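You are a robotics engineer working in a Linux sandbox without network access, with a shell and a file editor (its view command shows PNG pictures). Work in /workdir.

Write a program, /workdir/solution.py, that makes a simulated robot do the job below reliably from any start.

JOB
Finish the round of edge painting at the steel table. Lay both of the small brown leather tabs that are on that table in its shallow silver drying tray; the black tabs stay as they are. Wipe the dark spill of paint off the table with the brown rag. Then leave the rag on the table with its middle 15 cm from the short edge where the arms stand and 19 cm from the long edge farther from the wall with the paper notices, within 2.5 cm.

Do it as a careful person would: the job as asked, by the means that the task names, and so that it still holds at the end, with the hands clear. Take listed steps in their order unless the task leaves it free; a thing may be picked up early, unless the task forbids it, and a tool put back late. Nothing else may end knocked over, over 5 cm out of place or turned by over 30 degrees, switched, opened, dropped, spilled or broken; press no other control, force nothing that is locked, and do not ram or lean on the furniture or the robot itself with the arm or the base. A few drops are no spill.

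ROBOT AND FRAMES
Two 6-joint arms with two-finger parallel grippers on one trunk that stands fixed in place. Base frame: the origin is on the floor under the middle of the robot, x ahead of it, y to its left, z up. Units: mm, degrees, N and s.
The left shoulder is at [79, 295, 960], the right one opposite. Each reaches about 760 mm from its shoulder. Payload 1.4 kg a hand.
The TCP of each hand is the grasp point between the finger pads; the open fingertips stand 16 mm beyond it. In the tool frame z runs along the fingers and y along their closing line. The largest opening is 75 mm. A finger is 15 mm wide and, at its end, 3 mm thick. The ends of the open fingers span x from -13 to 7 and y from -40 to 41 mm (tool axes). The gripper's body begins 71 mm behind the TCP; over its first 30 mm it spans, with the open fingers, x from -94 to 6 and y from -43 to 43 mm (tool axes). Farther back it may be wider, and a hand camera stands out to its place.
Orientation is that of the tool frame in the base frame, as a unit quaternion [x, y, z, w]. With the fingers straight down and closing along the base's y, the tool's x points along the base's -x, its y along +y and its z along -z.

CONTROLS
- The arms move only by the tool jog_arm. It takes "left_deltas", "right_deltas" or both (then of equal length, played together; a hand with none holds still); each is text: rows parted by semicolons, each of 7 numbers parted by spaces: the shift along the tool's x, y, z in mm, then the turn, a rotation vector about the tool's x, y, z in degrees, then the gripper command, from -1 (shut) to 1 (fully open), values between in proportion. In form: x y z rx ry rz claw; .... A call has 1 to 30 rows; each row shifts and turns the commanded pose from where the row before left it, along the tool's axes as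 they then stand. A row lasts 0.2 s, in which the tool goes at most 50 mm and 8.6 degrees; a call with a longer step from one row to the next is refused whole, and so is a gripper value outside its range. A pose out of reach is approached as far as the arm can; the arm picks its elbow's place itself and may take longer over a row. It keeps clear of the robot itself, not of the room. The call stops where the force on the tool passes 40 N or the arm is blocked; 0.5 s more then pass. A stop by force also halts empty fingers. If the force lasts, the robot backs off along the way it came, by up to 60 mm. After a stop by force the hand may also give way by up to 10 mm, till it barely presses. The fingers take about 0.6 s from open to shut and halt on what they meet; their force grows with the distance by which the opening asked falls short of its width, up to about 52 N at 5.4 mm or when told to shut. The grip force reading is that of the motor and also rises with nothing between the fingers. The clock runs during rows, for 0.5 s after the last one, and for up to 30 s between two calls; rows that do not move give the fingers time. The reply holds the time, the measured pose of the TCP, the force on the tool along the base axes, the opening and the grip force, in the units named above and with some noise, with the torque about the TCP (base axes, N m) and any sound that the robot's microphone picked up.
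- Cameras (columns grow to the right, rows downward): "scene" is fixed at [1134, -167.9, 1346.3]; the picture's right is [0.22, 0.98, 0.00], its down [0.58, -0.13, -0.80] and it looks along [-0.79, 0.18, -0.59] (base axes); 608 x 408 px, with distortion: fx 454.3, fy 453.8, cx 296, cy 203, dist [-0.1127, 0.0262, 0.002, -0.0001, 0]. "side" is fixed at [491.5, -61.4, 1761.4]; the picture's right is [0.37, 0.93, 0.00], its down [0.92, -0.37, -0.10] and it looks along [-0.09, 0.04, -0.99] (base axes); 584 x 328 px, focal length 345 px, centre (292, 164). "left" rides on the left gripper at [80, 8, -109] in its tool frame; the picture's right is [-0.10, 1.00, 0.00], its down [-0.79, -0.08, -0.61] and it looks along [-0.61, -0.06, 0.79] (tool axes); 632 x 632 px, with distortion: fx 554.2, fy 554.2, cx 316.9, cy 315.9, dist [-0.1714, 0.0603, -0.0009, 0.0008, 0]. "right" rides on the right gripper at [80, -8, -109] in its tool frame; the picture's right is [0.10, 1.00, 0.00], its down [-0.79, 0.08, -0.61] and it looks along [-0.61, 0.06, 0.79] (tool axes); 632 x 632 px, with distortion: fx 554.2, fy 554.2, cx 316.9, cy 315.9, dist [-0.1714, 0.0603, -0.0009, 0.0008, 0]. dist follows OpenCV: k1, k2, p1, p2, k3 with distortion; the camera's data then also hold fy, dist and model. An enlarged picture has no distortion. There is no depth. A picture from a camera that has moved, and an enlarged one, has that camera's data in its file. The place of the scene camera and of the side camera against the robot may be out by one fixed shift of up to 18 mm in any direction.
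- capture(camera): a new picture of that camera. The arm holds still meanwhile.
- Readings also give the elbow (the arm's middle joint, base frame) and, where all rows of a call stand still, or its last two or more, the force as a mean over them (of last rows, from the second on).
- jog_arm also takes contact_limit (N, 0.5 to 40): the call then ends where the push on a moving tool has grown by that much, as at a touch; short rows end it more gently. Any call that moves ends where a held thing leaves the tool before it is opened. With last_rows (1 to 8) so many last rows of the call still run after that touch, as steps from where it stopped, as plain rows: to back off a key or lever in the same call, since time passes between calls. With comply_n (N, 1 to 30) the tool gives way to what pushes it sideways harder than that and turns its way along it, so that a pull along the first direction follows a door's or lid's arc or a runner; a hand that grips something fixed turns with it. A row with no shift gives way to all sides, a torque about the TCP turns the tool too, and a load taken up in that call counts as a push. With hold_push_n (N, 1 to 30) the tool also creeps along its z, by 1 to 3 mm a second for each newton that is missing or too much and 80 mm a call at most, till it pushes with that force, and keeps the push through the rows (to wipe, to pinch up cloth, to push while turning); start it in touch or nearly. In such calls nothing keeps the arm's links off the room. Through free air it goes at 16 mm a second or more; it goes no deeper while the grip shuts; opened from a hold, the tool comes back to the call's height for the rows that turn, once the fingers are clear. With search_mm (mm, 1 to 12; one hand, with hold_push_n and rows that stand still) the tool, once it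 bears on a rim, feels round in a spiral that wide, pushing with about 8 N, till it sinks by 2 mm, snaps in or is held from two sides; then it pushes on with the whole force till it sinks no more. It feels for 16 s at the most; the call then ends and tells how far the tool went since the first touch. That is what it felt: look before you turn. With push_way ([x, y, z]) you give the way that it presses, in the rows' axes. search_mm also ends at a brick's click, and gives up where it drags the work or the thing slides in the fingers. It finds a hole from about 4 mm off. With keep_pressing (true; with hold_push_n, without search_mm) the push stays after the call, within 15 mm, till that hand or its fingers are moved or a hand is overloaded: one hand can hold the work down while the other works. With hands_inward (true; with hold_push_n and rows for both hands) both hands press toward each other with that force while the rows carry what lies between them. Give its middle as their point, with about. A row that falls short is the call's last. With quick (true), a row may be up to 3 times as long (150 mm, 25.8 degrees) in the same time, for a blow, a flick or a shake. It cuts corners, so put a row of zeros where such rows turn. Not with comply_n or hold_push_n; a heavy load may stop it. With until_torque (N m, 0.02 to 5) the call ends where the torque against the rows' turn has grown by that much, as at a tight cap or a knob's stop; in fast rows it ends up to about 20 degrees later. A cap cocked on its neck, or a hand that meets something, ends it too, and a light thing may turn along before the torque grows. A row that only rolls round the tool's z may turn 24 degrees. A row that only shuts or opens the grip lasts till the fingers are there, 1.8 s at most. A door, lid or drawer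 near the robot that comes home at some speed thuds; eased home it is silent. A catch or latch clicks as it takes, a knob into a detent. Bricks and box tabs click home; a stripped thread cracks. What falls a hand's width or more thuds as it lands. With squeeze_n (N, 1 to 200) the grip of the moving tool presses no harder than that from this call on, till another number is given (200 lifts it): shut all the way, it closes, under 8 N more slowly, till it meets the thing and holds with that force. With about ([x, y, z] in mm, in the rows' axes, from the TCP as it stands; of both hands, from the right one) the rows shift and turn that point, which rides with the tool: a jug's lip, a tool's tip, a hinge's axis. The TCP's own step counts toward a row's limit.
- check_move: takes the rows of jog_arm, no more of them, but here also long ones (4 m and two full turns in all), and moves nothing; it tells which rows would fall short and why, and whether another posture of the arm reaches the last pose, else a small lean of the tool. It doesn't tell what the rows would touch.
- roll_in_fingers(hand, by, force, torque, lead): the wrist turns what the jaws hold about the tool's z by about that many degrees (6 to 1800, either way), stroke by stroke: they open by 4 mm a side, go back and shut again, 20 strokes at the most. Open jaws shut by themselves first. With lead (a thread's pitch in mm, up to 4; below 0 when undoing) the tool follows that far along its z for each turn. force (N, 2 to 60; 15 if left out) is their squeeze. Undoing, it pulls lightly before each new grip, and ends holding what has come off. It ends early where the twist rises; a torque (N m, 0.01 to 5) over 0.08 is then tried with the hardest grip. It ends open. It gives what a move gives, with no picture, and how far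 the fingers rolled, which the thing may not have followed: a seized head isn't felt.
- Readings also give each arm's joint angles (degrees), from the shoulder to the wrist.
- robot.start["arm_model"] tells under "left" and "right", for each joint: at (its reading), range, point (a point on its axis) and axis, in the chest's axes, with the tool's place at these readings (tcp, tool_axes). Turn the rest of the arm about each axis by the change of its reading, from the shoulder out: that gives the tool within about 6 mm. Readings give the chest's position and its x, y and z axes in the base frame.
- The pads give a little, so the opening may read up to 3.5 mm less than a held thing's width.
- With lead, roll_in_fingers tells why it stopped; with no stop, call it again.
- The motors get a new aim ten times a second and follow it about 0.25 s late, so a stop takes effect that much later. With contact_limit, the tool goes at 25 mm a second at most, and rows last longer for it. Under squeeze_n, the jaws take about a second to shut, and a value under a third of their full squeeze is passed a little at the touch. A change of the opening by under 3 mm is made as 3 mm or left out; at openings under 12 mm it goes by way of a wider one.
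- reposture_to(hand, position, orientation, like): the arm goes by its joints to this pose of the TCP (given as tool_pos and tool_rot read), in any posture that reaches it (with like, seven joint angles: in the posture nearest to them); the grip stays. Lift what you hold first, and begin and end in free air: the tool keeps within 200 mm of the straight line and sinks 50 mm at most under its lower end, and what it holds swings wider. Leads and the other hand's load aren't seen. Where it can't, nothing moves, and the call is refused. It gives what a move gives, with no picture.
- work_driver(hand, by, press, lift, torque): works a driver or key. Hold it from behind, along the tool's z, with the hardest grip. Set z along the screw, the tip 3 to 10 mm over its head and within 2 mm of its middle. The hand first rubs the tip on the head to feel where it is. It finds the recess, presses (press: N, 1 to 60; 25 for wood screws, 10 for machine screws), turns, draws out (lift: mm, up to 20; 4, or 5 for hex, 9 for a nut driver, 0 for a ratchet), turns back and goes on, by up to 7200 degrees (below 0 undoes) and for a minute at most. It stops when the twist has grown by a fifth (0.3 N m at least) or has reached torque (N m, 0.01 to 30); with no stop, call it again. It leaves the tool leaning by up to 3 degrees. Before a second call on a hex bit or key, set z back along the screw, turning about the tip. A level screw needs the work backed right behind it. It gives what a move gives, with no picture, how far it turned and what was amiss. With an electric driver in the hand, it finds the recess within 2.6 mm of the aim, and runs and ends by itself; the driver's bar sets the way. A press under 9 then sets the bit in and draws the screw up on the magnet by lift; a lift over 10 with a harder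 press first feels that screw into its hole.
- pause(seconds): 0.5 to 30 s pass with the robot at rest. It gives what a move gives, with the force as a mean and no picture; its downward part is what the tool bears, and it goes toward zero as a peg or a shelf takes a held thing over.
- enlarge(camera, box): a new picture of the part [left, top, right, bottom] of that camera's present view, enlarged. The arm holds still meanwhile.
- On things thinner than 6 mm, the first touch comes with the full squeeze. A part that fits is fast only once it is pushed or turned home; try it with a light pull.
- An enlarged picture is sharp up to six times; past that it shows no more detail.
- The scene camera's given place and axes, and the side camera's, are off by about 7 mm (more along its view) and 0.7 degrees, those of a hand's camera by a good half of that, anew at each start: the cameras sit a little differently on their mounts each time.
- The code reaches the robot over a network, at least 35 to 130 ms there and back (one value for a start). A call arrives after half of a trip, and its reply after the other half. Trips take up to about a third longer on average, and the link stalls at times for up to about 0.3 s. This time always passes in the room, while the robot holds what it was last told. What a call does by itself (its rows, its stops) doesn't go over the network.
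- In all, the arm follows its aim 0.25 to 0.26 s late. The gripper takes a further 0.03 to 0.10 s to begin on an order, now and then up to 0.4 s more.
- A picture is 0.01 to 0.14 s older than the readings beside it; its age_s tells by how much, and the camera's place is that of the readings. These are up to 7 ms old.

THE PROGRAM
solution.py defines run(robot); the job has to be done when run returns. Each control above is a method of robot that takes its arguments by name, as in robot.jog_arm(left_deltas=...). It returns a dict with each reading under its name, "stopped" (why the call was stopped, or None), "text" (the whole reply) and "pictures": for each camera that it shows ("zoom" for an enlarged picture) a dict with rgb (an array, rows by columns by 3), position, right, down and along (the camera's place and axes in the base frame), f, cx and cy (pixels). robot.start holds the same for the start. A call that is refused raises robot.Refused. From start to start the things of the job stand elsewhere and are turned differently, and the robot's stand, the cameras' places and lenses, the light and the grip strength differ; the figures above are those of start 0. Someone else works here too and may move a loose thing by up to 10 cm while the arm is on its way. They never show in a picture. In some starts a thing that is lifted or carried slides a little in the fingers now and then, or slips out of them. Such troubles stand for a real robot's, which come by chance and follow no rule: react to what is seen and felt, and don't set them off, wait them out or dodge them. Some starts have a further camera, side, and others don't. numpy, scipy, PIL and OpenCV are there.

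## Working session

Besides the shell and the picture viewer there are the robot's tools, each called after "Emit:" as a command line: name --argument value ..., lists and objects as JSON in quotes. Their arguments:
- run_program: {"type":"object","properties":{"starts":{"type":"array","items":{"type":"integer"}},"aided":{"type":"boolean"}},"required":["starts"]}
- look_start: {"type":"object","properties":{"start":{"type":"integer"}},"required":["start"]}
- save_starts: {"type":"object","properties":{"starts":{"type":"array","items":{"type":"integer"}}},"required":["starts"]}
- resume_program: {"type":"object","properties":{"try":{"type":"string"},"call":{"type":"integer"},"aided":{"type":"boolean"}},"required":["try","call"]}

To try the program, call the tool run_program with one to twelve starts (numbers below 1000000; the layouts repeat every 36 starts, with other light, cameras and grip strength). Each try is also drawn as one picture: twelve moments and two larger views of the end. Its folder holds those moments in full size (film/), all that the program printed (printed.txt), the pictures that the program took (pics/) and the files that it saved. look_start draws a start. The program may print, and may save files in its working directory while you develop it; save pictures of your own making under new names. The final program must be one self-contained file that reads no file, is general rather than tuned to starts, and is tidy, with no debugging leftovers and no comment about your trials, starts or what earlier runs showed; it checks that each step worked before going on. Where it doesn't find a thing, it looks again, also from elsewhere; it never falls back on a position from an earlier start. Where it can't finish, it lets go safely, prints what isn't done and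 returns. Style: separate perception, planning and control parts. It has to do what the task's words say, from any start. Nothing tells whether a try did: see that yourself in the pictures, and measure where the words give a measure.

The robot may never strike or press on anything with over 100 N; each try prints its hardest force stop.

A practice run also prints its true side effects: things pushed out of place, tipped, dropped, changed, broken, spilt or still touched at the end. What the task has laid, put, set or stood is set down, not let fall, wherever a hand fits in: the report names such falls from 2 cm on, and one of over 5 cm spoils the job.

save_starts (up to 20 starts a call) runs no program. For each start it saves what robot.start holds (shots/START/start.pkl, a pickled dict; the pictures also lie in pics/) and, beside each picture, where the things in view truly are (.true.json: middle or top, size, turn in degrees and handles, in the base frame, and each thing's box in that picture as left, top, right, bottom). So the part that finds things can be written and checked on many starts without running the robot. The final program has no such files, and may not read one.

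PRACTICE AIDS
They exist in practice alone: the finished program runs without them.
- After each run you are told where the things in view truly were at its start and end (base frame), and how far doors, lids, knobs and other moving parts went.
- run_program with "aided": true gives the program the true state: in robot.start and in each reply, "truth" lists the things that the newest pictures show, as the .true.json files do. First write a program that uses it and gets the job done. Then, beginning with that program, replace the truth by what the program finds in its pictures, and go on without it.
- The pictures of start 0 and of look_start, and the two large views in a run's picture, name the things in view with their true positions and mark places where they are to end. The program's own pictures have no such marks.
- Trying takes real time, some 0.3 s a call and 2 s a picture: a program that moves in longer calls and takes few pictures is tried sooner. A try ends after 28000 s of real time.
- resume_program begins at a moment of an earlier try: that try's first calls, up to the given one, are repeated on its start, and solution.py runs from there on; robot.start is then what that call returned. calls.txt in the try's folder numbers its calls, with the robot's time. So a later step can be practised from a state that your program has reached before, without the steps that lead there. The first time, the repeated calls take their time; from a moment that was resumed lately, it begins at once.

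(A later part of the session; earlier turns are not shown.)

```bash
cd /workdir && cat src/e_job.py
```

```text
def look_around(arm, near, fixed_cameras=()):
    """Ever new views of the table: (view, where to search it, how far round there)."""
    for camera in fixed_cameras:
        yield camera.look(), WORK_AREA, WORK_RADIUS
    for spot in search_spots(near, arm.shoulder):
        if arm.point_camera(spot, 330):
            yield arm.camera.look(), spot, 170.0


class TabWork:
    """Lays the brown tabs in the tray."""
    COUNT = 2
    CARRY_HEIGHT = 38.0     # of the fingertips over the table
    FIRST_SQUEEZE = 4.0     # N; a harder first touch may flick the tab away

    def __init__(self, arm, fixed_cameras):
        self.arm, self.fixed_cameras = arm, fixed_cameras
        self.tray = self.box = None
        self.surveyed = False
        self.likely_place = WORK_AREA - [140, 0, 0]
        self.pinches_tried = []     # (the tab's place, the hand's orientation)

    def run(self):
        vain_searches = 0
        for _ in range(14):
            try:
                self.arm.let_go()
                laid = self.tabs_in_tray()
                if len(laid) >= self.COUNT:
                    return
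                self.calibrate_camera()
                view, tab = self.find_loose_tab()
                self.survey()
                self.locate_box(tab.middle)
                self.pick_up(view, tab)
                self.lay_in_tray(laid)
            except Trouble as trouble:
                print(f"Tabs: {trouble}.")
                vain_searches += isinstance(trouble, NotFound)
                if vain_searches == 3:
                    break
        raise Trouble("not both brown tabs are in the tray")

    def tray_hints(self):
        """Places where the tray may be: where it was last, then where any camera makes it out."""
        if self.tray is not None:
            yield self.tray.middle
        for view, spot, reach in look_around(self.arm, WORK_AREA, self.fixed_cameras):
            self.box = find_box(view) or self.box
            tray = find_tray(view, spot, reach)
            if tray is not None:
                yield tray.middle

    def tabs_in_tray(self):
        """Look at the tray anew, from above; tell the brown tabs in it, in its own axes."""
        for hint in self.tray_hints():
            if self.arm.point_camera(hint - [35, 0, 0], 310):
                view = self.arm.camera.look()
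                tray = find_tray(view, hint, 70)
                if tray is not None:
                    self.tray = tray
                    return [tray.to_own(patch.middle) for patch in tab_patches(view) if lies_in(tray, patch.middle)]
        raise NotFound("the tray was not found")

    def calibrate_camera(self):
        """Set the hand's camera by the fingertips, over the tray, against whose plain floor they stand out."""
        arm = self.arm
        toward = arm.bearing_to(self.tray.middle)
        for back, gap in ((45, 45), (60, 35), (30, 55)):
            poses = poses_on(self.tray.middle - back * heading(toward) + 50 * UP, FINGERTIP, toward, leans=LEANS[3:])
            if not arm.camera.calibrated and arm.travel(poses, gap):
                arm.camera.calibrate()
        if not arm.camera.calibrated:
            raise Trouble("the hand's camera did not make out the fingertips")

    def survey(self):
        """Once the hand's camera is set, set the fixed cameras by the tray."""
        if not self.surveyed:
            self.surveyed = True
            self.tabs_in_tray()
            self.arm.point_camera(self.likely_place, 330)
            for camera in self.fixed_cameras:
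                seen = find_tray(camera.look(), self.tray.middle, 45)
                if seen is not None:
                    camera.offset += self.tray.middle - seen.middle

    def locate_box(self, near):
        """Look at the paint box from above, to keep off it, till it is in the middle of the view."""
        for _ in range(3):
            expected = near if self.box is None else self.box.middle
            if self.arm.point_camera(expected + BOX_HEIGHT * UP, 300):
                self.box = find_box(self.arm.camera.look()) or self.box
            if self.box is None or apart(self.box.middle, expected) < 20:
                break

    def see_tab(self, guess, reach, same_slope=False):
        """The hand's view, and the tab within reach of the guess, or None."""
        camera = self.arm.camera
        view = camera.look()
        patch = nearest_patch(view, guess.middle, reach)
        if patch is None:
            return view, None
        enlarged = camera.look_closer(view, patch.middle, 24)
        tab = fit_tab(enlarged, Flat(patch.middle, guess.axes), same_slope) or next(standing_tabs(enlarged), None)
        return view, tab and turned_like(guess, tab)

    def see_again(self, tab, same_slope):
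        view, seen = self.see_tab(tab, 15, same_slope)
        if seen is None:
            raise Trouble("the tab is not to be seen where it was")
        return view, seen

    def find_loose_tab(self):
        """A brown tab outside the tray, with a near view of it."""
        for view, spot, _ in look_around(self.arm, self.likely_place):
            patches = [patch for patch in tab_patches(view) if not lies_in(self.tray, patch.middle)]
            for patch in sorted(patches, key=lambda patch: apart(patch.middle, spot)):
                for swing in (0, 45, -45):
                    if self.arm.point_camera(patch.middle, 225, self.arm.bearing_to(patch.middle) + swing):
                        near_view, tab = self.see_tab(patch, 45)
                        if tab is not None and not self.arm.levelled and tab.normal[2] > np.cos(np.radians(9)):
                            self.arm.level_by(tab.normal)
                            near_view, tab = self.see_tab(tab, 25)
                        if tab is not None and not lies_in(self.tray, tab.middle):
                            self.likely_place = tab.middle
                            return near_view, tab
        raise NotFound("no further brown tab was found")

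    def choose_pinch(self, view, tab):
        arm = self.arm
        failed = [rot for place, rot in self.pinches_tried if apart(place, tab.middle) < 10]
        for pinch in plan_pinches(tab, Clearance(view, tab), self.box, arm.bearing_to(tab.middle), failed):
            if arm.can_follow(*(pinch.pose(tab, height) for height in (85, 45, 0))):
                self.pinches_tried.append((tab.middle, pinch.pose(tab, 0)[1]))
                return pinch
        if tab.normal[2] < np.cos(np.radians(30)):
            self.lay_flatter(tab)
            raise Trouble("a brown tab stood too steeply to be taken")
        raise Trouble("a brown tab lies where the hand does not get at it")

    def lay_flatter(self, tab):
        arm = self.arm
        start, end = stroke_over(tab)
        poses = poses_on(start + 25 * UP, FINGERTIP, arm.bearing_to(start))
        if arm.travel([pose for pose in poses if box_room(self.box, pose, 40) > 0], gap=0):
            if not arm.sink_to(arm.pos + start - arm.tip, press=6.0, within=1.5):
                arm.shift(end - start, step=4.0)

    def reach_round(self, tab, pinch):
        """Steer the open fingers down on both sides of the tab by sight, till they touch what it lies on."""
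        arm = self.arm
        arm.follow(pinch.pose(tab, 85), pinch.pose(tab, 45), gap=pinch.width + 15)
        view, tab = self.see_again(tab, same_slope=False)
        pinch = replace(plan_pinch(tab, pinch.yaw, Clearance(view, tab)), lean=pinch.lean)
        down = pinch.way_down(tab)
        arm.set_gap(pinch.gap)
        arm.follow(pinch.pose(tab, 28), step=6.0)
        for height in (11, 8, 6, 5):
            if arm.sink_to(pinch.pose(tab, height)[0], down, step=4.0, press=12.0, within=0.7):
                raise Trouble("something is in the way over the tab")
            _, tab = self.see_again(tab, same_slope=True)
            if pinch.is_over(tab, arm.pos):
                break
        else:
            raise Trouble("the fingers did not get over the tab")
        arm.sink_to(pinch.pose(tab, -4.5)[0], down, step=1.5, press=6.5)
        if (arm.pos - pinch.pose(tab, 0)[0]) @ down < 1.0:
            raise Trouble("the fingers did not get down beside the tab")
        return down

    def pick_up(self, view, tab):
        arm = self.arm
        pinch = self.choose_pinch(view, tab)
        down = self.reach_round(tab, pinch)
        arm.grip(self.FIRST_SQUEEZE)
        on_edge = arm.holding and arm.gap < 2.5
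        if not on_edge and abs(arm.gap - pinch.width + 0.8) > 1.6:
            if arm.holding:
                arm.set_gap(arm.gap + 4)
            raise Trouble("the fingers missed the tab")
        if arm.hold():
            arm.carry((arm.pos - down * (TABLE_Z + self.CARRY_HEIGHT + 6 - arm.tip[2]), arm.aim_rot), step=8.0)
        if not arm.holding or not is_brown_at(arm.camera.look(), arm.pos + arm.rot.apply(FINGERTIP - 2 * UP)):
            raise Trouble("the tab did not come up with the hand")

    def lay_in_tray(self, laid):
        """Carry the tab over the tray, see that the tray is still there, and set the tab down."""
        arm = self.arm
        for _ in range(5):
            tray = self.tray
            arrived = self.carry_over(free_spots_in(tray, laid, arm.shoulder))
            self.likely_place = arm.tip
            if not arm.holding:
                raise Trouble("the tab slipped out of the fingers")
            self.tray = self.tray_past_hand() or tray
            if arrived and apart(self.tray.middle, tray.middle) < 20:
                break
        arm.let_go()

    def tray_past_hand(self):
        """The tray as a fixed camera sees it or, where the hand hides it from them, as the hand's camera does."""
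        for camera in self.fixed_cameras:
            tray = find_tray(camera.look(), self.tray.middle, 130)
            if tray is not None:
                return tray
        return find_tray(self.arm.camera.look(), self.tray.middle, 130, in_part=True)

    def carry_over(self, spots):
        """Carry the tab, low, to over the first of the spots that is in reach; tell whether it got there."""
        arm = self.arm
        for spot in spots:
            for pos, rot in poses_on(spot, FINGERTIP, arm.bearing_to(spot)):
                if box_room(self.box, (pos, rot), arm.gap + 20) < 8:
                    continue
                end = pos + UP * (TABLE_Z + self.CARRY_HEIGHT - spot[2]), rot
                for haste in (2, 8, 1):
                    path = carry_path((arm.aim_pos, arm.aim_rot), end, self.box, haste)
                    if arm.can_follow(*path):
                        return arm.carry(*path)
        raise Trouble("the tray is out of reach")


class RagWork:
    """Wipes up the spill, and leaves the rag at its place."""
    PUSH = 8.0      # N
    TRAIL = 6.0     # how far the dragged rag stays behind the aim

    def __init__(self, arm, fixed_cameras):
        self.arm, self.fixed_cameras = arm, fixed_cameras
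        self.rag_middle = WORK_AREA

    def find_rag(self):
        for view, spot, reach in look_around(self.arm, self.rag_middle, self.fixed_cameras):
            rag = find_rag(view, spot, reach)
            if rag is not None:
                self.rag_middle = rag.middle
                return
        raise Trouble("the rag was not found")

    def views_of(self, place):
        """Views of a place from both sides, since the lamps' glare on the steel may hide paint."""
        for side in (65, -65):
            if self.arm.point_camera(place + [0, side, 0], 300, yaw=0):
                yield self.arm.camera.look()

    def find_spill(self):
        """The spill, made out from two places; or None."""
        arm = self.arm
        beside_rag = self.rag_middle + 100 * heading(bearing(arm.shoulder * [0, 1, 0]))
        for view, spot, reach in look_around(arm, beside_rag):
            arm.camera.calibrate()
            hint = find_spill(view, spot, reach)
            if hint is None or hint.evidence < 0.6:
                continue
            for view in self.views_of(hint.middle):
                spill = find_spill(view, hint.middle, 40)
                if spill is not None and spill.evidence > 0.88:
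                    return spill
        return None

    def take_rag(self):
        """Pinch the rag at its middle, and bear on it."""
        arm = self.arm
        for _ in range(3):
            expected = self.rag_middle
            if not arm.point_camera(expected - [15, 0, 0], 350, yaw=0):
                raise Trouble("the rag is out of reach")
            rag = find_rag(arm.camera.look(), expected, 150)
            if rag is None:
                self.find_rag()
                continue
            self.rag_middle = rag.middle
            if apart(rag.middle, expected) < 25:
                break
        else:
            raise Trouble("the rag is not to be seen where it was")
        if not arm.travel(poses_on(rag.middle + 45 * UP, FINGERTIP, 0, arm.bearing_to(rag.middle), LEANS[:4]), 60):
            raise Trouble("the rag is out of reach")
        rag = find_rag(arm.camera.look(), self.rag_middle, 100)
        if rag is None or rag.depth_at(arm.tip) < 15:
            raise Trouble("the rag is no longer under the hand")
        arm.shift(-20 * UP, step=6.0)
        arm.touch_down()
        arm.push_down(self.PUSH)
        arm.set_gap(0, hold_push_n=self.PUSH, squeeze_n=FULL_SQUEEZE)
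        arm.set_gap(0, hold_push_n=self.PUSH)
        if not arm.holding:
            raise Trouble("the fingers got no hold of the rag")

    def drag_to(self, place):
        """Slide the rag over the table, bearing on it, till its middle is at that place."""
        arm = self.arm
        by = (place - self.rag_middle) * [1, 1, 0]
        if not arm.can_follow((arm.aim_pos + by, arm.aim_rot)):
            raise Trouble("the rag's way leads out of reach")
        self.rag_middle = self.rag_middle + by
        arm.shift(by, step=15.0, hold_push_n=self.PUSH)
        if not arm.holding:
            raise Trouble("the rag slipped out of the fingers")

    def is_clean(self, spill):
        stains = [stain_left(view, spill) for view in self.views_of(spill.middle)]
        return max((stain for stain in stains if stain is not None), default=1.0) < 0.016

    def wipe(self):
        self.find_rag()
        spill = self.find_spill()
        if spill is None:
            raise Trouble("the spill was not found, so it is not wiped up")
        for _ in range(5):
            try:
                self.arm.let_go()
                self.take_rag()
                for place in wipe_strokes(spill):
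                    self.drag_to(place)
                self.arm.let_go()
                if self.is_clean(spill):
                    return
            except Trouble as trouble:
                print(f"Wiping: {trouble}.")
        raise Trouble("the spill may not be wiped up fully")

    def measure_rag(self):
        """The shift that the rag still needs, from the fixed cameras and as many views of the hand as it takes."""
        arm = self.arm
        arm.park()
        measures = [rag_to_edges(camera.look(), self.rag_middle) for camera in self.fixed_cameras]
        for distance in (400, 440, 360):
            for aside in ([-75, 25, 0], [-100, 5, 0], [-60, 50, 0]):
                if arm.point_camera(self.rag_middle + aside, distance, yaw=0):
                    measures.append(rag_to_edges(arm.camera.look(), self.rag_middle))
                    shift = shift_to_place(measures)
                    if shift is not None:
                        return shift
        self.find_rag()
        raise Trouble("the rag's distances from the table's edges could not be measured")

    def leave_rag(self):
        for _ in range(7):
            try:
                self.arm.let_go()
                shift = self.measure_rag()
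                if np.linalg.norm(shift) < 11:
                    return
                self.take_rag()
                self.drag_to(self.rag_middle + shift + self.TRAIL * heading(bearing(shift)))
            except Trouble as trouble:
                print(f"Placing the rag: {trouble}.")
        raise Trouble("the rag may not lie at its place")


def run(robot):
    left, right = Arm(robot, "left"), Arm(robot, "right")
    fixed_cameras = [Camera(robot, name) for name in ("scene", "side") if name in robot.start["pictures"]]
    tabs, rag = TabWork(right, fixed_cameras), RagWork(left, fixed_cameras)
    not_done = []
    for step in (left.park, tabs.run, right.park, rag.wipe, rag.leave_rag, left.park):
        try:
            step()
        except (Trouble, robot.Refused) as trouble:
            not_done.append(str(trouble))
    print("Not done: " + "; ".join(not_done) + "." if not_done else "Done.")
```

```bash
cd /workdir && cat exp/e_hard.py && cat tools/heap.py && cat build.sh
```

```text
MODE = "ends"
def _plan_pinch(tab, yaw, clearance):
    by_sides = yaw % 180 == 0
    width = TAB_SIZE[1] if by_sides else TAB_SIZE[0]
    along, out = heading(yaw)[:2], heading(yaw + 90)[:2]
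    pinches = []
    for slide in (range(-7, 8) if by_sides and MODE == "slide" else [0]):
        (room_a, a), (room_b, b) = (finger_room(clearance, along * slide + way * width / 2, way, along) for way in (out, -out))
        merit = min(room_a, room_b) - 0.1 * abs(slide) - (10 if by_sides == (MODE == "ends") else 0)
        pinches.append(Pinch(yaw, along * slide + out * (a - b) / 2, width + a + b, width, merit))
    return max(pinches, key=lambda p: p.merit)
plan_pinch = _plan_pinch
_box_room = box_room
def box_room(*a, **k):
    return _box_room(*a, **k) + (7 if k.get("sight") else 0)

def run(robot):
    truth0 = robot.start["truth"]
    robot = Spy(robot)
    left, right = Arm(robot, "left"), Arm(robot, "right")
    w = TabWork(right, [Camera(robot, "scene"), Camera(robot, "side")])
    left.park()
    hard = np.array(truth0[0]["centre"], float)
    w.tabs_in_tray(); w.calibrate_camera()
    w.likely_place = hard
    def snap():
        right.point_camera(hard + [20, -10, 0], 200); right.camera.look()
        return list(_ST["truth"])
    before = snap()
    for k in range(3):
        try:
            view, tab = w.find_loose_tab(); w.locate_box(tab.middle)
            w.pick_up(view, tab)
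            print("picked", right.gap, "box room", [round(_box_room(w.box, (right.pos - UP * (right.tip[2] - 750), right.rot), right.gap + 6, sight=True), 1)])
            w.lay_in_tray([])
            break
        except Trouble as e:
            print("TROUBLE", e); right.let_go()
    after = snap()
    moved = []
    for t in before[1:]:
        same = [o for o in after if o["name"] == t["name"] and "centre" in o]
        if not same or "centre" not in t or apart(t["centre"], hard) > 60 and t["name"] == "leather tab": continue
        cost = lambda o: np.linalg.norm(np.subtract(o["centre"], t["centre"])) + 0.1 * abs((o.get("yaw", 0) - t.get("yaw", 0) + 90) % 180 - 90)
        o = min(same, key=cost)
        if cost(o) > 1.5: moved.append((t["name"][:11], (np.array(t["centre"]) - hard)[:2].tolist(), round(cost(o), 1)))
    print("n", len(before), "moved", moved)
exec(open('/workdir/tools/lib.py').read())
rows=[]
for pre in sys.argv[1:]:
  for r in sorted(glob.glob(f'runs/{pre}_*')):
    n=int(r.split('start')[1])%36; T=things(n); t0=T[0]; off=tabletop(n)
    rel=np.array(t0['centre'])-off
    fs=sorted(glob.glob(r+'/film/*.png')); a,b=(cv2.imread(f).astype(np.float32) for f in (fs[0],fs[-1]))
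    if a.shape!=b.shape: continue
    col=lambda im:(im[...,2]-im[...,0]>14)&(im[...,2]-im[...,1]>10)
    brown=np.uint8(col(a)&~col(b)&(a[...,2]>1.2*a[...,1])&(a[...,1]>1.12*a[...,0])&(a[...,2]>110))
    k,lab,st,cen=cv2.connectedComponentsWithStats(brown)
    tabs=[i for i in range(1,k) if 12<st[i,4]<200]
    near=np.zeros(brown.shape,np.uint8)
    # tabs: small brown blobs whose surroundings hold little other brown
    for i in tabs:
        m=np.zeros_like(near); cv2.circle(m,tuple(np.int32(cen[i])),26,1,-1)
        if (col(a)&~col(b)&(m>0)).sum()<260: near|=m
    skip=cv2.dilate(np.uint8(col(a)|col(b)),np.ones((5,5),np.uint8))>0
    d=np.abs(a-b).mean(axis=2); ch=((d>14)&(near>0)&~skip).sum()
    # grip width of the picks at the first tab
    yaws=[]
    for f in pics(r[5:],'right'):
        pos,R=hand_pose(pic(f),'right') if False else hand_pose({**json.load(open(f[:-4]+'.json'))},'right')
        if pos[2]<795 and apart(pos,t0['centre'])<20: yaws.append(int((bearing(R.apply([0,1,0]))-t0['yaw'])%180))
    kind='' if not yaws else ('sides' if 45<yaws[-1]<135 else 'ends')
    print(r[5:],n,'tab',rel[:2],t0['yaw'],kind,len(yaws)//2,'changed',ch)
#!/bin/sh
cd /workdir && cat src/*.py $@ > solution.py && python3 -m py_compile solution.py && wc -l solution.py
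```

```bash
cd /workdir && cat src/a_head.py src/b_see.py
```

```text
"""Edge-painting round: brown tabs into the tray, spill wiped up, rag left at its place.

Lengths are in mm, angles in degrees, places in the robot's base frame.
"""
from dataclasses import dataclass, replace

import cv2
import numpy as np
from scipy.ndimage import map_coordinates
from scipy.optimize import least_squares
from scipy.spatial import ConvexHull
from scipy.spatial.transform import Rotation

UP = np.array([0.0, 0.0, 1.0])
TABLE_Z = 750.0
TAB_SIZE = np.array([31.0, 16.0, 2.0])
TAB_FACE = (31.1, 14.98, 6.7)           # length, width and corner radius inside the bevel
TRAY_SIZE = np.array([180.0, 130.0, 16.0])
BOX_HEIGHT = 58.0
RAG_HEIGHT = 12.0
RAG_PLACE = {180: 150.0, 90: 190.0}     # bearing of a table edge (the arms', the one away from the wall): distance
WORK_AREA = np.array([520.0, 0.0, TABLE_Z])
WORK_RADIUS = 420.0
CLEAR_Z = TABLE_Z + 100.0               # from here up, a hand passes over all that is on the table

FINGERTIP = np.array([0.0, 0.0, 16.0])  # between the fingertips, in the tool frame
FINGER_OUTLINE = np.array([             # of one fingertip as its hand's camera sees it, from the pad out
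    [-12.1, 0, 8.7], [-6.1, 0, 15.4], [4.9, 0, 14.8], [4.9, 1, 15.0],
    [4.9, 2, 15.8], [4.9, 3.1, 14.7], [4.9, 7.5, -10.3]])
HAND_CAMERA = np.array([80.0, 0.0, -109.0])
FULL_GAP = 75.0
FULL_SQUEEZE = 200.0                    # N; more than the gripper has


class Trouble(Exception):
    """A step did not work out."""


class NotFound(Trouble):
    """A search of the whole work area was in vain."""


class OutOfReach(Trouble):
    """A move ended early, at the end of the arm's reach."""


def turn(axis, degrees):
    return Rotation.from_rotvec(np.radians(degrees) * np.asarray(axis, float))


def heading(degrees):
    return np.array([np.cos(np.radians(degrees)), np.sin(np.radians(degrees)), 0.0])


def bearing(vector):
    return np.degrees(np.arctan2(vector[1], vector[0]))


def apart(a, b):
    """Distance between two places, seen from above."""
    return np.hypot(a[0] - b[0], a[1] - b[1])


# ---------------------------------------------------------------- perception

@dataclass
class Flat:
    """A flat thing: the middle of its top, and its axes (x lengthwise, z out of the top)."""
    middle: np.ndarray
    axes: Rotation

    @property
    def normal(self):
        return self.axes.apply(UP)

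    def to_base(self, points):
        points = np.asarray(points, float)
        return self.middle + points @ self.axes.as_matrix().T[:points.shape[-1]]

    def to_own(self, points):
        return (np.asarray(points, float) - self.middle) @ self.axes.as_matrix()


def level_at(middle, yaw=0.0):
    return Flat(np.asarray(middle, float), turn(UP, yaw))


class View:
    """A picture with the camera that took it."""

    def __init__(self, picture, offset=0.0, cast=None, hidden=()):
        self.rgb = picture["rgb"].astype(np.float32)
        self.origin = np.asarray(picture["position"], float) + offset
        self.axes = np.array([picture["right"], picture["down"], picture["along"]], float)
        self.focal = np.array([picture["f"], picture.get("fy", picture["f"])], float)
        self.centre = np.array([picture["cx"], picture["cy"]], float)
        self.dist = np.asarray(picture.get("dist", np.zeros(5)), float)
        self.size = np.array(self.rgb.shape[1::-1])
        logs = np.log(cv2.GaussianBlur(self.rgb, (0, 0), 1.0) + 4)
        tint = logs[..., :2] - logs[..., 1:]
        self.grey = self.rgb.mean(axis=2)
        if cast is None:
            neutral = (self.grey > 40) & (self.grey < 230) & (np.abs(tint).max(axis=2) < 0.15)
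            cast = np.median(tint[neutral], axis=0) if neutral.any() else np.zeros(2)
        self.cast = cast
        self.red, self.yellow = np.float32(np.moveaxis(tint - cast, 2, 0))
        self.free = np.ones(self.grey.shape, np.uint8)
        for body in hidden:
            cv2.fillConvexPoly(self.free, cv2.convexHull(np.int32(self.project(body))), 0)

    def project(self, points):
        seen = (np.asarray(points, float) - self.origin) @ self.axes.T
        depth = np.maximum(seen[..., 2], 1e-3)
        x, y = seen[..., 0] / depth, seen[..., 1] / depth
        k1, k2, p1, p2, k3 = self.dist
        r2 = np.minimum(x * x + y * y, 1.2)
        gain = 1 + r2 * (k1 + r2 * (k2 + r2 * k3))
        bent = np.stack([x * gain + 2 * p1 * x * y + p2 * (r2 + 2 * x * x),
                         y * gain + p1 * (r2 + 2 * y * y) + 2 * p2 * x * y], axis=-1)
        return np.clip(bent * self.focal + self.centre, -5000, 5000)

    def rays(self, pixels):
        bent = (np.asarray(pixels, float).reshape(-1, 1, 2) - self.centre) / self.focal
        flat = cv2.undistortPoints(bent, np.eye(3), self.dist).reshape(-1, 2)
        return np.c_[flat, np.ones(len(flat))] @ self.axes

    def on_level(self, pixels, z):
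        rays = self.rays(pixels)
        return self.origin + rays * (z - self.origin[2]) / np.minimum(rays[:, 2:], -1e-3)

    def from_above(self, plane, half, step, *layers):
        """A square of the plane, rows along its x, columns along its y: what is in sight, then the layers."""
        ticks = np.arange(-half, half + step / 2, step)
        pixels = np.float32(self.project(plane.to_base(np.stack(np.meshgrid(ticks, ticks, indexing="ij"), -1))))
        in_sight = cv2.remap(self.free, pixels, None, cv2.INTER_NEAREST)
        maps = [cv2.remap(layer, pixels, None, cv2.INTER_LINEAR, borderMode=cv2.BORDER_REPLICATE)
                for layer in layers]
        return (cv2.erode(in_sight, np.ones((5, 5), np.uint8)) > 0, *maps)

    def box_round(self, point, radius):
        """The square of the picture that holds a ball round the point."""
        half = np.clip(radius * self.focal[0] / np.linalg.norm(point - self.origin),
                       self.size[0] / 12, self.size.min() / 2)
        middle = np.clip(self.project(point), half, self.size - half)
        return [int(v) for v in (*(middle - half), *(middle + half))]


def drift_between(before, after):
    """By how many pixels the picture of a hand's camera has shifted, in its part that the fingers leave free."""
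    strips = [view.grey[:view.size[1] // 3].copy() for view in (before, after)]
    return np.hypot(*cv2.phaseCorrelate(*strips, cv2.createHanningWindow(strips[0].shape[::-1], cv2.CV_32F))[0])


def hand_bodies(gap):
    """Corners of the fingers and of the gripper's body, in the tool frame."""
    finger = np.array([[7, -1, 17], [7, 5, 17], [-8, -1, 17], [-14, -1, 8], [7, 10, -10],
                       [0, 30, -55], [0, 30, -75], [-60, -1, -60], [0, -1, -75]]) + [0, gap / 2, 0]
    body = [[x, y, z] for x in (8, -94) for y in (-75, 75) for z in (-62, -90)]
    return [finger, finger * [1, -1, 1], np.array(body)]


def finger_edges(view, pos, rot, gap):
    """Points along both fingertips' outlines, the way out of them in the picture, and how much each point counts."""
    edges = []
    for side in (-1, 1):
        corners = pos + rot.apply((FINGER_OUTLINE + [0, gap / 2, 0]) * [1, side, 1])
        run = np.r_[0, np.cumsum(np.linalg.norm(np.diff(view.project(corners), axis=0), axis=1))]
        ticks = np.linspace(0, run[-1], 64)
        points = np.array([np.interp(ticks, run, values) for values in corners.T]).T
        out = side * np.gradient(view.project(points), axis=0)[:, ::-1] * [1, -1]
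        weight = 1.0 + 3.0 * (np.abs(ticks - run[3]) < 7)
        edges.append((points, out / np.linalg.norm(out, axis=1, keepdims=True), weight / weight.sum()))
    return edges


def measure_camera_offset(view, pos, rot, gap):
    """How far a hand's camera sits from its given place (tool axes), told by the dark fingertips; or None."""
    logs = np.log(cv2.GaussianBlur(view.rgb.max(axis=2), (0, 0), 0.8) + 10)
    to_tips = pos + rot.apply(FINGERTIP) - view.origin
    axes = np.array([view.axes[0], view.axes[1], 4 * to_tips / np.linalg.norm(to_tips)])
    offset = np.zeros(3)
    for steps, step, width in (((24, 24, 5), 0.6, 3.0), ((8, 8, 8), 0.2, 1.5), ((5, 5, 5), 0.05, 1.2)):
        grid = np.stack(np.meshgrid(*[np.arange(-count, count + 1) for count in steps]), -1).reshape(-1, 3)
        offsets = offset + step * grid @ axes
        matches = []
        for points, out, weight in finger_edges(view, pos - offset, rot, gap):
            line = view.project(points + offset - offsets[:, None])
            outer, inner = (cv2.remap(logs, np.float32(line + way * out), None, cv2.INTER_LINEAR)
                            for way in (width, -width))
            matches.append(np.tanh((outer - inner) / 0.3) @ weight)
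        best = np.sum(matches, axis=0).argmax()
        offset = offsets[best]
    return rot.inv().apply(offset) if min(match[best] for match in matches) > 0.7 else None


def brown_patches(view, z=TABLE_Z + TAB_SIZE[2], least_red=0.28):
    """Rough poses of the patches that have the brown tabs' colour and about their size."""
    mask = np.uint8((view.red > 0.8 * least_red) & (view.yellow > 0.25 * least_red))
    for outline in cv2.findContours(mask, cv2.RETR_EXTERNAL, cv2.CHAIN_APPROX_NONE)[0]:
        if len(outline) < 10:
            continue
        moments = cv2.moments(np.float32(view.on_level(outline, z)[:, :2]))
        if not 60 < moments["m00"] < 1200:
            continue
        inside = cv2.drawContours(np.zeros_like(mask), [outline], 0, 1, -1) > 0
        red, yellow = np.median(view.red[inside]), np.median(view.yellow[inside])
        if red > least_red and 0.35 * red < yellow < 1.05 * red:
            yaw = np.degrees(np.arctan2(2 * moments["mu11"], moments["mu20"] - moments["mu02"])) / 2
            middle = [moments["m10"] / moments["m00"], moments["m01"] / moments["m00"], z]
            yield level_at(middle, yaw)


def standing_tabs(view):
    """The brown tabs that stand on a long edge, told by their lit tan rims.

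    Each is given as if it lay flat at half its height, so that a pinch by the sides takes it by its faces.
    """
    z = TABLE_Z + TAB_SIZE[1] / 2
    rim = np.uint8((view.red > 0.155) & (view.yellow > np.maximum(1.05 * view.red, 0.19)))
    width = max(int(view.focal[0] / (view.origin[2] - z)), 1)
    rim = cv2.morphologyEx(rim, cv2.MORPH_OPEN, cv2.getStructuringElement(cv2.MORPH_ELLIPSE, (width, width)))
    for outline in cv2.findContours(rim, cv2.RETR_EXTERNAL, cv2.CHAIN_APPROX_NONE)[0]:
        middle, sides, angle = cv2.minAreaRect(np.float32(view.on_level(outline, z)[:, :2]))
        if 22 < max(sides) < 42 and min(sides) < 7:
            inside = cv2.drawContours(np.zeros_like(rim), [outline], 0, 1, -1) > 0
            if np.percentile(view.grey[inside], 70) > 85:
                yield level_at([*middle, z], angle + 90 * (sides[1] > sides[0]))


def tab_patches(view):
    """Rough poses of all that may be a brown tab, lying or standing."""
    lying = list(brown_patches(view))
    return lying + [tab for tab in standing_tabs(view) if all(apart(tab.middle, other.middle) > 14 for other in lying)]


def is_brown_at(view, place):
    """Whether a brown tab's face or edge shows at a place."""
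    column, row = np.int32(view.project(place))
    return np.percentile((view.red + view.yellow)[row - 8:row + 9, column - 8:column + 9], 85) > 0.2


def off_outline(points, length, width, radius):
    """Signed distance from a rounded rectangle."""
    over = np.abs(points) - [length / 2 - radius, width / 2 - radius]
    return np.linalg.norm(np.maximum(over, 0), axis=-1) + np.minimum(over.max(axis=-1), 0) - radius


def outline_points(length, width, radius, count):
    """Points along a rounded rectangle, with their outward normals."""
    ways = np.array([heading(a)[:2] for a in np.arange(count) * 360 / count]) * [length, width]
    points = ways / 2
    for _ in range(4):
        out = np.sign(points) * np.maximum(np.abs(points) - [length / 2 - radius, width / 2 - radius], 0)
        out /= np.linalg.norm(out, axis=1, keepdims=True)
        points = points - out * off_outline(points, length, width, radius)[:, None]
    return points, out


def face_border(view, tones, tab, span):
    """Pixels where, going outward near the expected outline, the colour of a tab's top has fallen to half."""
    points, out = outline_points(*TAB_FACE, 120)
    ticks = np.arange(-span - 0.5, span, 0.03)
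    probes = view.project(tab.to_base(points[:, None] + ticks[:, None] * out[:, None]))
    across = cv2.remap(tones, np.float32(probes), None, cv2.INTER_LINEAR)
    inside = across[:, :16].mean(axis=1, keepdims=True)
    ended = (across < inside / 2).any(axis=2)
    found = np.flatnonzero(ended.any(axis=1) & (inside[:, 0] > [8, 2]).all(axis=1))
    return probes[found, ended[found].argmax(axis=1)]


def nearest_patch(view, place, reach):
    """The brown patch within reach of a place, else a tab's rim, else a patch that a sheen makes paler; or None."""
    for kind in (brown_patches(view, place[2]), standing_tabs(view), brown_patches(view, place[2], least_red=0.17)):
        patches = [patch for patch in kind if apart(patch.middle, place) < reach]
        if patches:
            return min(patches, key=lambda patch: apart(patch.middle, place))
    return None


def off_face(tab, view, rays):
    """How far outside the outline of a tab's face the rays meet its plane, as the camera sees it."""
    eye, ways = tab.to_own(view.origin), rays @ tab.axes.as_matrix()
    points = (eye - ways * eye[2] / np.minimum(ways[:, 2:], -0.05))[:, :2]
    off = off_outline(points, *TAB_FACE)
    out = np.c_[[off_outline(points + way, *TAB_FACE) - off for way in np.eye(2) * 0.01]].T / 0.01
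    return off * np.sqrt(np.maximum(1 - (out @ eye[:2] / np.linalg.norm(eye)) ** 2, 0.02))


def adjust_tab(tab, view, pixels, slack, same_slope=False):
    """The pose near the given one whose outline best meets the pixels, and how far each of them is off then."""
    rays = view.rays(pixels)

    def pose(v):
        return Flat(tab.middle + v[:3], tab.axes * turn(UP * v[3] if same_slope else v[3:], 1.0))

    fit = least_squares(lambda v: off_face(pose(v), view, rays), np.zeros(4 if same_slope else 6),
                        loss="cauchy", f_scale=slack, max_nfev=40)
    return pose(fit.x), np.abs(fit.fun)


def turned_like(guess, tab):
    """The same tab, with its lengthwise axis pointing the way that of the guess does."""
    flipped = (guess.axes.inv() * tab.axes).as_matrix()[0, 0] < 0
    return Flat(tab.middle, tab.axes * turn(UP, 180 * flipped))


def fit_tab(view, guess, same_slope):
    """The pose of the brown tab at about the guess, from its known outline in an enlarged picture; or None.

    Where the slope is taken over from the guess, part of the tab may be hidden. Else it may lie at any slope.
    """
    r, g, b = cv2.split(cv2.GaussianBlur(view.rgb, (0, 0), 1.5))
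    r, b = r * np.exp(-view.cast[0]), b * np.exp(view.cast[1])
    tones = np.float32(np.dstack([r - b, (r + b) / 2 - g]))     # the second tells the face from its tan bevel
    brown = (view.red > 0.14) & (view.yellow > 0.04)
    core = brown & (np.linalg.norm(np.indices(brown.shape).T - view.project(guess.middle)[::-1], axis=2).T < 60)
    if not core.any():
        return None
    face = np.uint8(brown & (tones > np.median(tones[core], axis=0) / 2).all(axis=2))
    contours = cv2.findContours(cv2.morphologyEx(face, cv2.MORPH_OPEN, np.ones((5, 5), np.uint8)),
                                cv2.RETR_EXTERNAL, cv2.CHAIN_APPROX_NONE)[0]
    contours = [contour[:, 0] for contour in contours if len(contour) > 120]
    if not contours:
        return None
    pixels = min(contours, key=lambda contour: np.linalg.norm(contour.mean(axis=0) - view.project(guess.middle)))
    pixels = pixels[::len(pixels) // 60]
    starts = [guess]
    if not same_slope:
        starts += [Flat(guess.middle, guess.axes * turn(heading(way), 45)) for way in range(0, 360, 90)]
    fits = []
    for start in starts:
        tab, _ = adjust_tab(start, view, pixels, 1.0, same_slope)
        for span in (2.5, 1.2, 0.7):
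            border = face_border(view, tones, tab, span)
            if len(border) < 50:
                break
            tab, off = adjust_tab(tab, view, border, span / 8, same_slope)
        else:
            if np.sum(off < 0.2) > (70 if same_slope else 90) and tab.normal[2] > -0.2:
                fits.append((np.minimum(off, 0.2).mean() - 0.002 * len(off) - 0.01 * tab.normal[2], tab))
    return min(fits, key=lambda fit: fit[0])[1] if fits else None


class Clearance:
    """The distance, round a tab, to the nearest outline of anything else."""
    HALF, STEP = 36.0, 0.25

    def __init__(self, view, tab):
        logs = np.log(cv2.GaussianBlur(view.grey, (0, 0), 1.0) + 10)
        in_sight, logs = view.from_above(tab, self.HALF, self.STEP, logs)
        fine, coarse = (np.hypot(*np.gradient(cv2.GaussianBlur(logs, (0, 0), s / self.STEP), self.STEP))
                        for s in (0.15, 1.0))
        own = off_outline(np.moveaxis(np.indices(logs.shape), 0, 2) * self.STEP - self.HALF, *TAB_FACE) < 2.0
        self.edges = (fine - coarse > 0.08) & in_sight & ~own
        self.distance = cv2.distanceTransform(np.uint8(~self.edges), cv2.DIST_L2, 5) * self.STEP

    def least(self, points):
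        return map_coordinates(self.distance, (points.T + self.HALF) / self.STEP, order=1, mode="nearest").min()


class Box:
    """The paint box, as seen from above."""

    def __init__(self, points):
        hull = ConvexHull(points[:, :2])
        self.sides, self.area = hull.equations, hull.volume
        self.middle = np.r_[points[:, :2].mean(axis=0), TABLE_Z]

    def distance(self, points):
        return (points[..., :2] @ self.sides[:, :2].T + self.sides[:, 2]).max(axis=-1)


def find_box(view):
    """The largest pink patch that may be the paint box, or a good part of it; or None."""
    step = 2.0
    plane = level_at(WORK_AREA + BOX_HEIGHT * UP)
    in_sight, red, yellow = view.from_above(plane, WORK_RADIUS, step, view.red, view.yellow)
    pink = np.uint8(in_sight & (red > 0.4) & (yellow < -0.1))
    pink = cv2.morphologyEx(pink, cv2.MORPH_OPEN, np.ones((2, 2), np.uint8))
    count, labels = cv2.connectedComponents(cv2.dilate(pink, np.ones((9, 9), np.uint8)))
    patches = [np.argwhere((labels == k) & (pink > 0)) * step - WORK_RADIUS for k in range(1, count)]
    boxes = [Box(plane.to_base(patch)) for patch in patches if len(patch) > 500]
    return max((box for box in boxes if 4000 < box.area < 40000), key=lambda box: box.area, default=None)


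def find_tray(view, near, reach, in_part=False):
    """The tray's rim within reach of a place: a bright, even field with straight edges on all sides; or None.

    With in_part, the best match is taken even where much of it is out of sight.
    """
    step = 2.0
    half = reach + np.linalg.norm(TRAY_SIZE[:2]) / 2
    along, across = np.int32(TRAY_SIZE[:2] / 2 / step - 1)
    logs = np.log(cv2.GaussianBlur(view.grey, (0, 0), 0.8) + 20)
    dark = np.log(0.48 * np.percentile(view.grey, 95) + 20)
    best, unseen = (0.25, 0.3) if in_part else (0.65, 0.0)     # the least score, and that of what is out of sight
    tray = None
    for yaw in range(-90, 90, 3):
        plane = level_at([near[0], near[1], TABLE_Z + TRAY_SIZE[2]], yaw)
        in_sight, field = view.from_above(plane, half, step, logs)
        dx, dy = (np.abs(slope) for slope in np.gradient(field))
        seen = np.float32(in_sight)

        def mean(values, size):
            return (cv2.blur(np.float32(values) * seen, size) + 0.05 * unseen) / (cv2.blur(seen, size) + 0.05)

        ends = mean(cv2.dilate(np.uint8(dx > 0.04 + 3 * dy), np.ones((5, 1), np.uint8)), (2 * across - 12, 1))
        flanks = mean(cv2.dilate(np.uint8(dy > 0.04 + 3 * dx), np.ones((1, 5), np.uint8)), (1, 2 * along - 12))
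        sides = np.sort([np.roll(ends, along, 0), np.roll(ends, -along, 0),
                         np.roll(flanks, across, 1), np.roll(flanks, -across, 1)], axis=0)
        clutter = mean((dx + dy > 0.05) | (field < dark), (2 * across - 16, 2 * along - 16))
        score = cv2.GaussianBlur(np.float32(sides.mean(axis=0) + sides[0] / 2 - 2 * clutter), (0, 0), 1.0)
        offsets = np.moveaxis(np.indices(score.shape), 0, 2) * step - half
        score[np.linalg.norm(offsets, axis=2) > reach] = 0
        if score.max() > best:
            best, tray = score.max(), Flat(plane.to_base(offsets.reshape(-1, 2)[score.argmax()]), plane.axes)
    return tray


def lies_in(tray, place):
    return np.all(np.abs(tray.to_own(place)[:2]) < TRAY_SIZE[:2] / 2 - 4)


@dataclass
class Rag:
    middle: np.ndarray
    outline: np.ndarray
    area: float
    whole: bool         # nothing of it is hidden or cut off

    def depth_at(self, place):
        """How far a place lies inside the outline."""
        return cv2.pointPolygonTest(np.float32(self.outline[:, :2]), (float(place[0]), float(place[1])), True)


def find_rag(view, near, reach):
    """The largest dull brown patch of a rag's size within reach of a place; or None."""
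    step, half = 2.0, reach + 130.0
    plane = level_at([near[0], near[1], TABLE_Z + RAG_HEIGHT])
    in_sight, red, yellow, grey = view.from_above(plane, half, step, view.red, view.yellow, view.grey)
    disc = cv2.getStructuringElement(cv2.MORPH_ELLIPSE, (13, 13))
    mask = np.uint8(in_sight & (red > 0.075) & (red < 0.4) & (grey < 190))
    mask = cv2.morphologyEx(cv2.morphologyEx(mask, cv2.MORPH_CLOSE, np.ones((3, 3), np.uint8)), cv2.MORPH_OPEN, disc)
    rags = []
    for outline in cv2.findContours(mask, cv2.RETR_EXTERNAL, cv2.CHAIN_APPROX_NONE)[0]:
        inside = cv2.drawContours(np.zeros_like(mask), [outline], 0, 1, -1)
        area = inside.sum() * step ** 2
        middle = plane.to_base(np.argwhere(inside).mean(axis=0) * step - half)
        dull = np.median(yellow[inside > 0]) < 0.6 * np.median(red[inside > 0]) < 0.17
        if dull and 4000 < area < 45000 and apart(middle, near) < reach:
            whole = in_sight[cv2.dilate(inside, np.ones((5, 5), np.uint8)) > 0].all()
            rags.append(Rag(middle, plane.to_base(outline[:, 0, ::-1] * step - half), area, whole))
    return max(rags, key=lambda rag: rag.area, default=None)


def find_table_edge(view, rag, way):
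    """The distance from the rag's middle to the first long straight edge at about that bearing; or None."""
    step, half = 1.5, 480.0
    plane = level_at([rag.middle[0], rag.middle[1], TABLE_Z], way)
    in_sight, logs = view.from_above(plane, half, step, np.log(cv2.GaussianBlur(view.grey, (0, 0), 0.8) + 20))
    outline = np.int32((plane.to_own(rag.outline)[:, 1::-1] + half) / step)
    bare = cv2.erode(cv2.fillPoly(np.uint8(in_sight), [outline], 0), np.ones((13, 13), np.uint8)) > 0
    across, along = (np.abs(slope) for slope in np.gradient(cv2.GaussianBlur(logs, (0, 0), sigmaX=5.0, sigmaY=0.8)))
    crest = (across >= np.roll(across, 1, 0)) & (across > np.roll(across, -1, 0))
    out, side = (np.argwhere(bare & crest & (across > 0.008 + 5 * along)) * step - half).T
    ahead = (out > 0) & (np.abs(side) < 260)
    out, side = out[ahead], side[ahead]
    slants = np.radians(np.arange(-7, 7.1, 0.25))
    votes = np.array([np.histogram(out * np.cos(a) + side * np.sin(a), np.arange(0, half, step))[0] for a in slants])
    length = cv2.blur(np.float32(votes), (2, 1)) * 2 * step
    enough = np.flatnonzero(length.max(axis=0) > 150)
    if not len(enough):
        return None
    return (enough[0] + length[:, enough[0]:enough[0] + 6].max(axis=0).argmax()) * step


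def rag_to_edges(view, near):
    """The distances from the rag's middle to the table's edges that this picture tells, by the edge's bearing."""
    rag = find_rag(view, near, 180)
    if rag is None or not rag.whole:
        return {}
    distances = {way: find_table_edge(view, rag, way) for way in RAG_PLACE}
    return {way: distance for way, distance in distances.items() if distance is not None}


@dataclass
class Spill:
    middle: np.ndarray
    outline: np.ndarray
    evidence: float


def step_outward(logs, points, ways):
    """The sudden part of the rise in brightness at these points of a map, along these ways."""
    def at(distance):
        return map_coordinates(logs, np.moveaxis(points + distance * ways, -1, 0), order=1, mode="nearest")

    return 1.5 * (at(1.5) - at(-1.5)) - 0.5 * (at(4.5) - at(-4.5))


def trace_rim(logs, centre):
    """The smooth loop round a centre along which it gets sharply brighter outward, and the share of it that does."""
    ways, radii = np.array([heading(a)[:2] for a in range(0, 360, 4)]), np.arange(12.0, 56.0)
    gain = np.tanh(step_outward(logs, centre + radii[:, None, None] * ways, ways).T / 0.05)
    bend = 0.1 * (radii - radii[:, None]) ** 2
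    total, sources = np.zeros(len(radii)), []
    for row in np.tile(gain, (3, 1)):
        sources.append((total - bend).argmax(axis=1))
        total = (total - bend).max(axis=1) + row
    track = [total.argmax()]
    for source in sources[:0:-1]:
        track.append(source[track[-1]])
    track = np.array(track[::-1][len(ways):2 * len(ways)])
    return centre + radii[track, None] * ways, np.mean(gain[np.arange(len(ways)), track] > 0.45)


def find_spill(view, near, reach):
    """A puddle: a dark, sharply rimmed patch on the bare steel, with no hard edges in it or about it; or None."""
    half = reach + 70.0
    plane = level_at([near[0], near[1], TABLE_Z])
    in_sight, logs, red = view.from_above(plane, half, 1.0, np.log(view.grey + 20), view.red)
    fine, coarse = (np.hypot(*np.gradient(cv2.GaussianBlur(logs, (0, 0), s))) for s in (1.0, 3.0))
    foreign = cv2.morphologyEx(np.uint8(~in_sight | (np.abs(red) > 0.08)), cv2.MORPH_OPEN, np.ones((5, 5), np.uint8))
    edges = np.uint8(fine - coarse > 0.008) & (1 - cv2.dilate(foreign, np.ones((13, 13), np.uint8)))
    edges = cv2.morphologyEx(edges, cv2.MORPH_CLOSE, np.ones((5, 5), np.uint8))
    hard = (fine - coarse > 0.05) | (foreign > 0)
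    spills = []
    for contour in cv2.findContours(edges, cv2.RETR_EXTERNAL, cv2.CHAIN_APPROX_NONE)[0]:
        (column, row), sides, _ = cv2.minAreaRect(contour)
        if min(sides) < 22 or max(sides) > 120 or np.hypot(row - half, column - half) > reach:
            continue
        line, rimmed = trace_rim(cv2.GaussianBlur(logs, (0, 0), 0.7), np.array([row, column]))
        inside = cv2.fillPoly(np.zeros_like(edges), [np.int32(line[:, ::-1] + 0.5)], 1)
        from_rim = cv2.distanceTransform(1 - inside, cv2.DIST_L2, 3) + cv2.distanceTransform(inside, cv2.DIST_L2, 3)
        about = (from_rim > 4) & ((inside > 0) | (from_rim < 10))
        if inside.sum() > 900:
            spills.append(Spill(plane.to_base(np.argwhere(inside).mean(axis=0) - half), plane.to_base(line - half),
                                rimmed - 3 * hard[about].mean()))
    return max(spills, key=lambda spill: spill.evidence, default=None)


def stain_left(view, spill):
    """The step in brightness across the spill's former outline, as a share; None where that is out of sight."""
    half = 90.0
    plane = level_at(spill.middle)
    in_sight, logs, red = view.from_above(plane, half, 1.0, np.log(view.grey + 20), view.red)
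    bare = cv2.erode(np.uint8(in_sight & (np.abs(cv2.blur(red, (3, 3))) < 0.08)), np.ones((13, 13), np.uint8))
    line = plane.to_own(spill.outline)[:, :2]
    line = line[map_coordinates(bare, (line + half).T, order=0) > 0]
    if len(line) < 0.7 * len(spill.outline):
        return None
    shifts = np.stack(np.meshgrid(*[np.arange(-8, 9)] * 2), -1).reshape(-1, 1, 2)
    steps = step_outward(cv2.GaussianBlur(logs, (0, 0), 0.7), line + half + shifts,
                         line / np.linalg.norm(line, axis=1, keepdims=True))
    return np.median(steps, axis=1).max()
```

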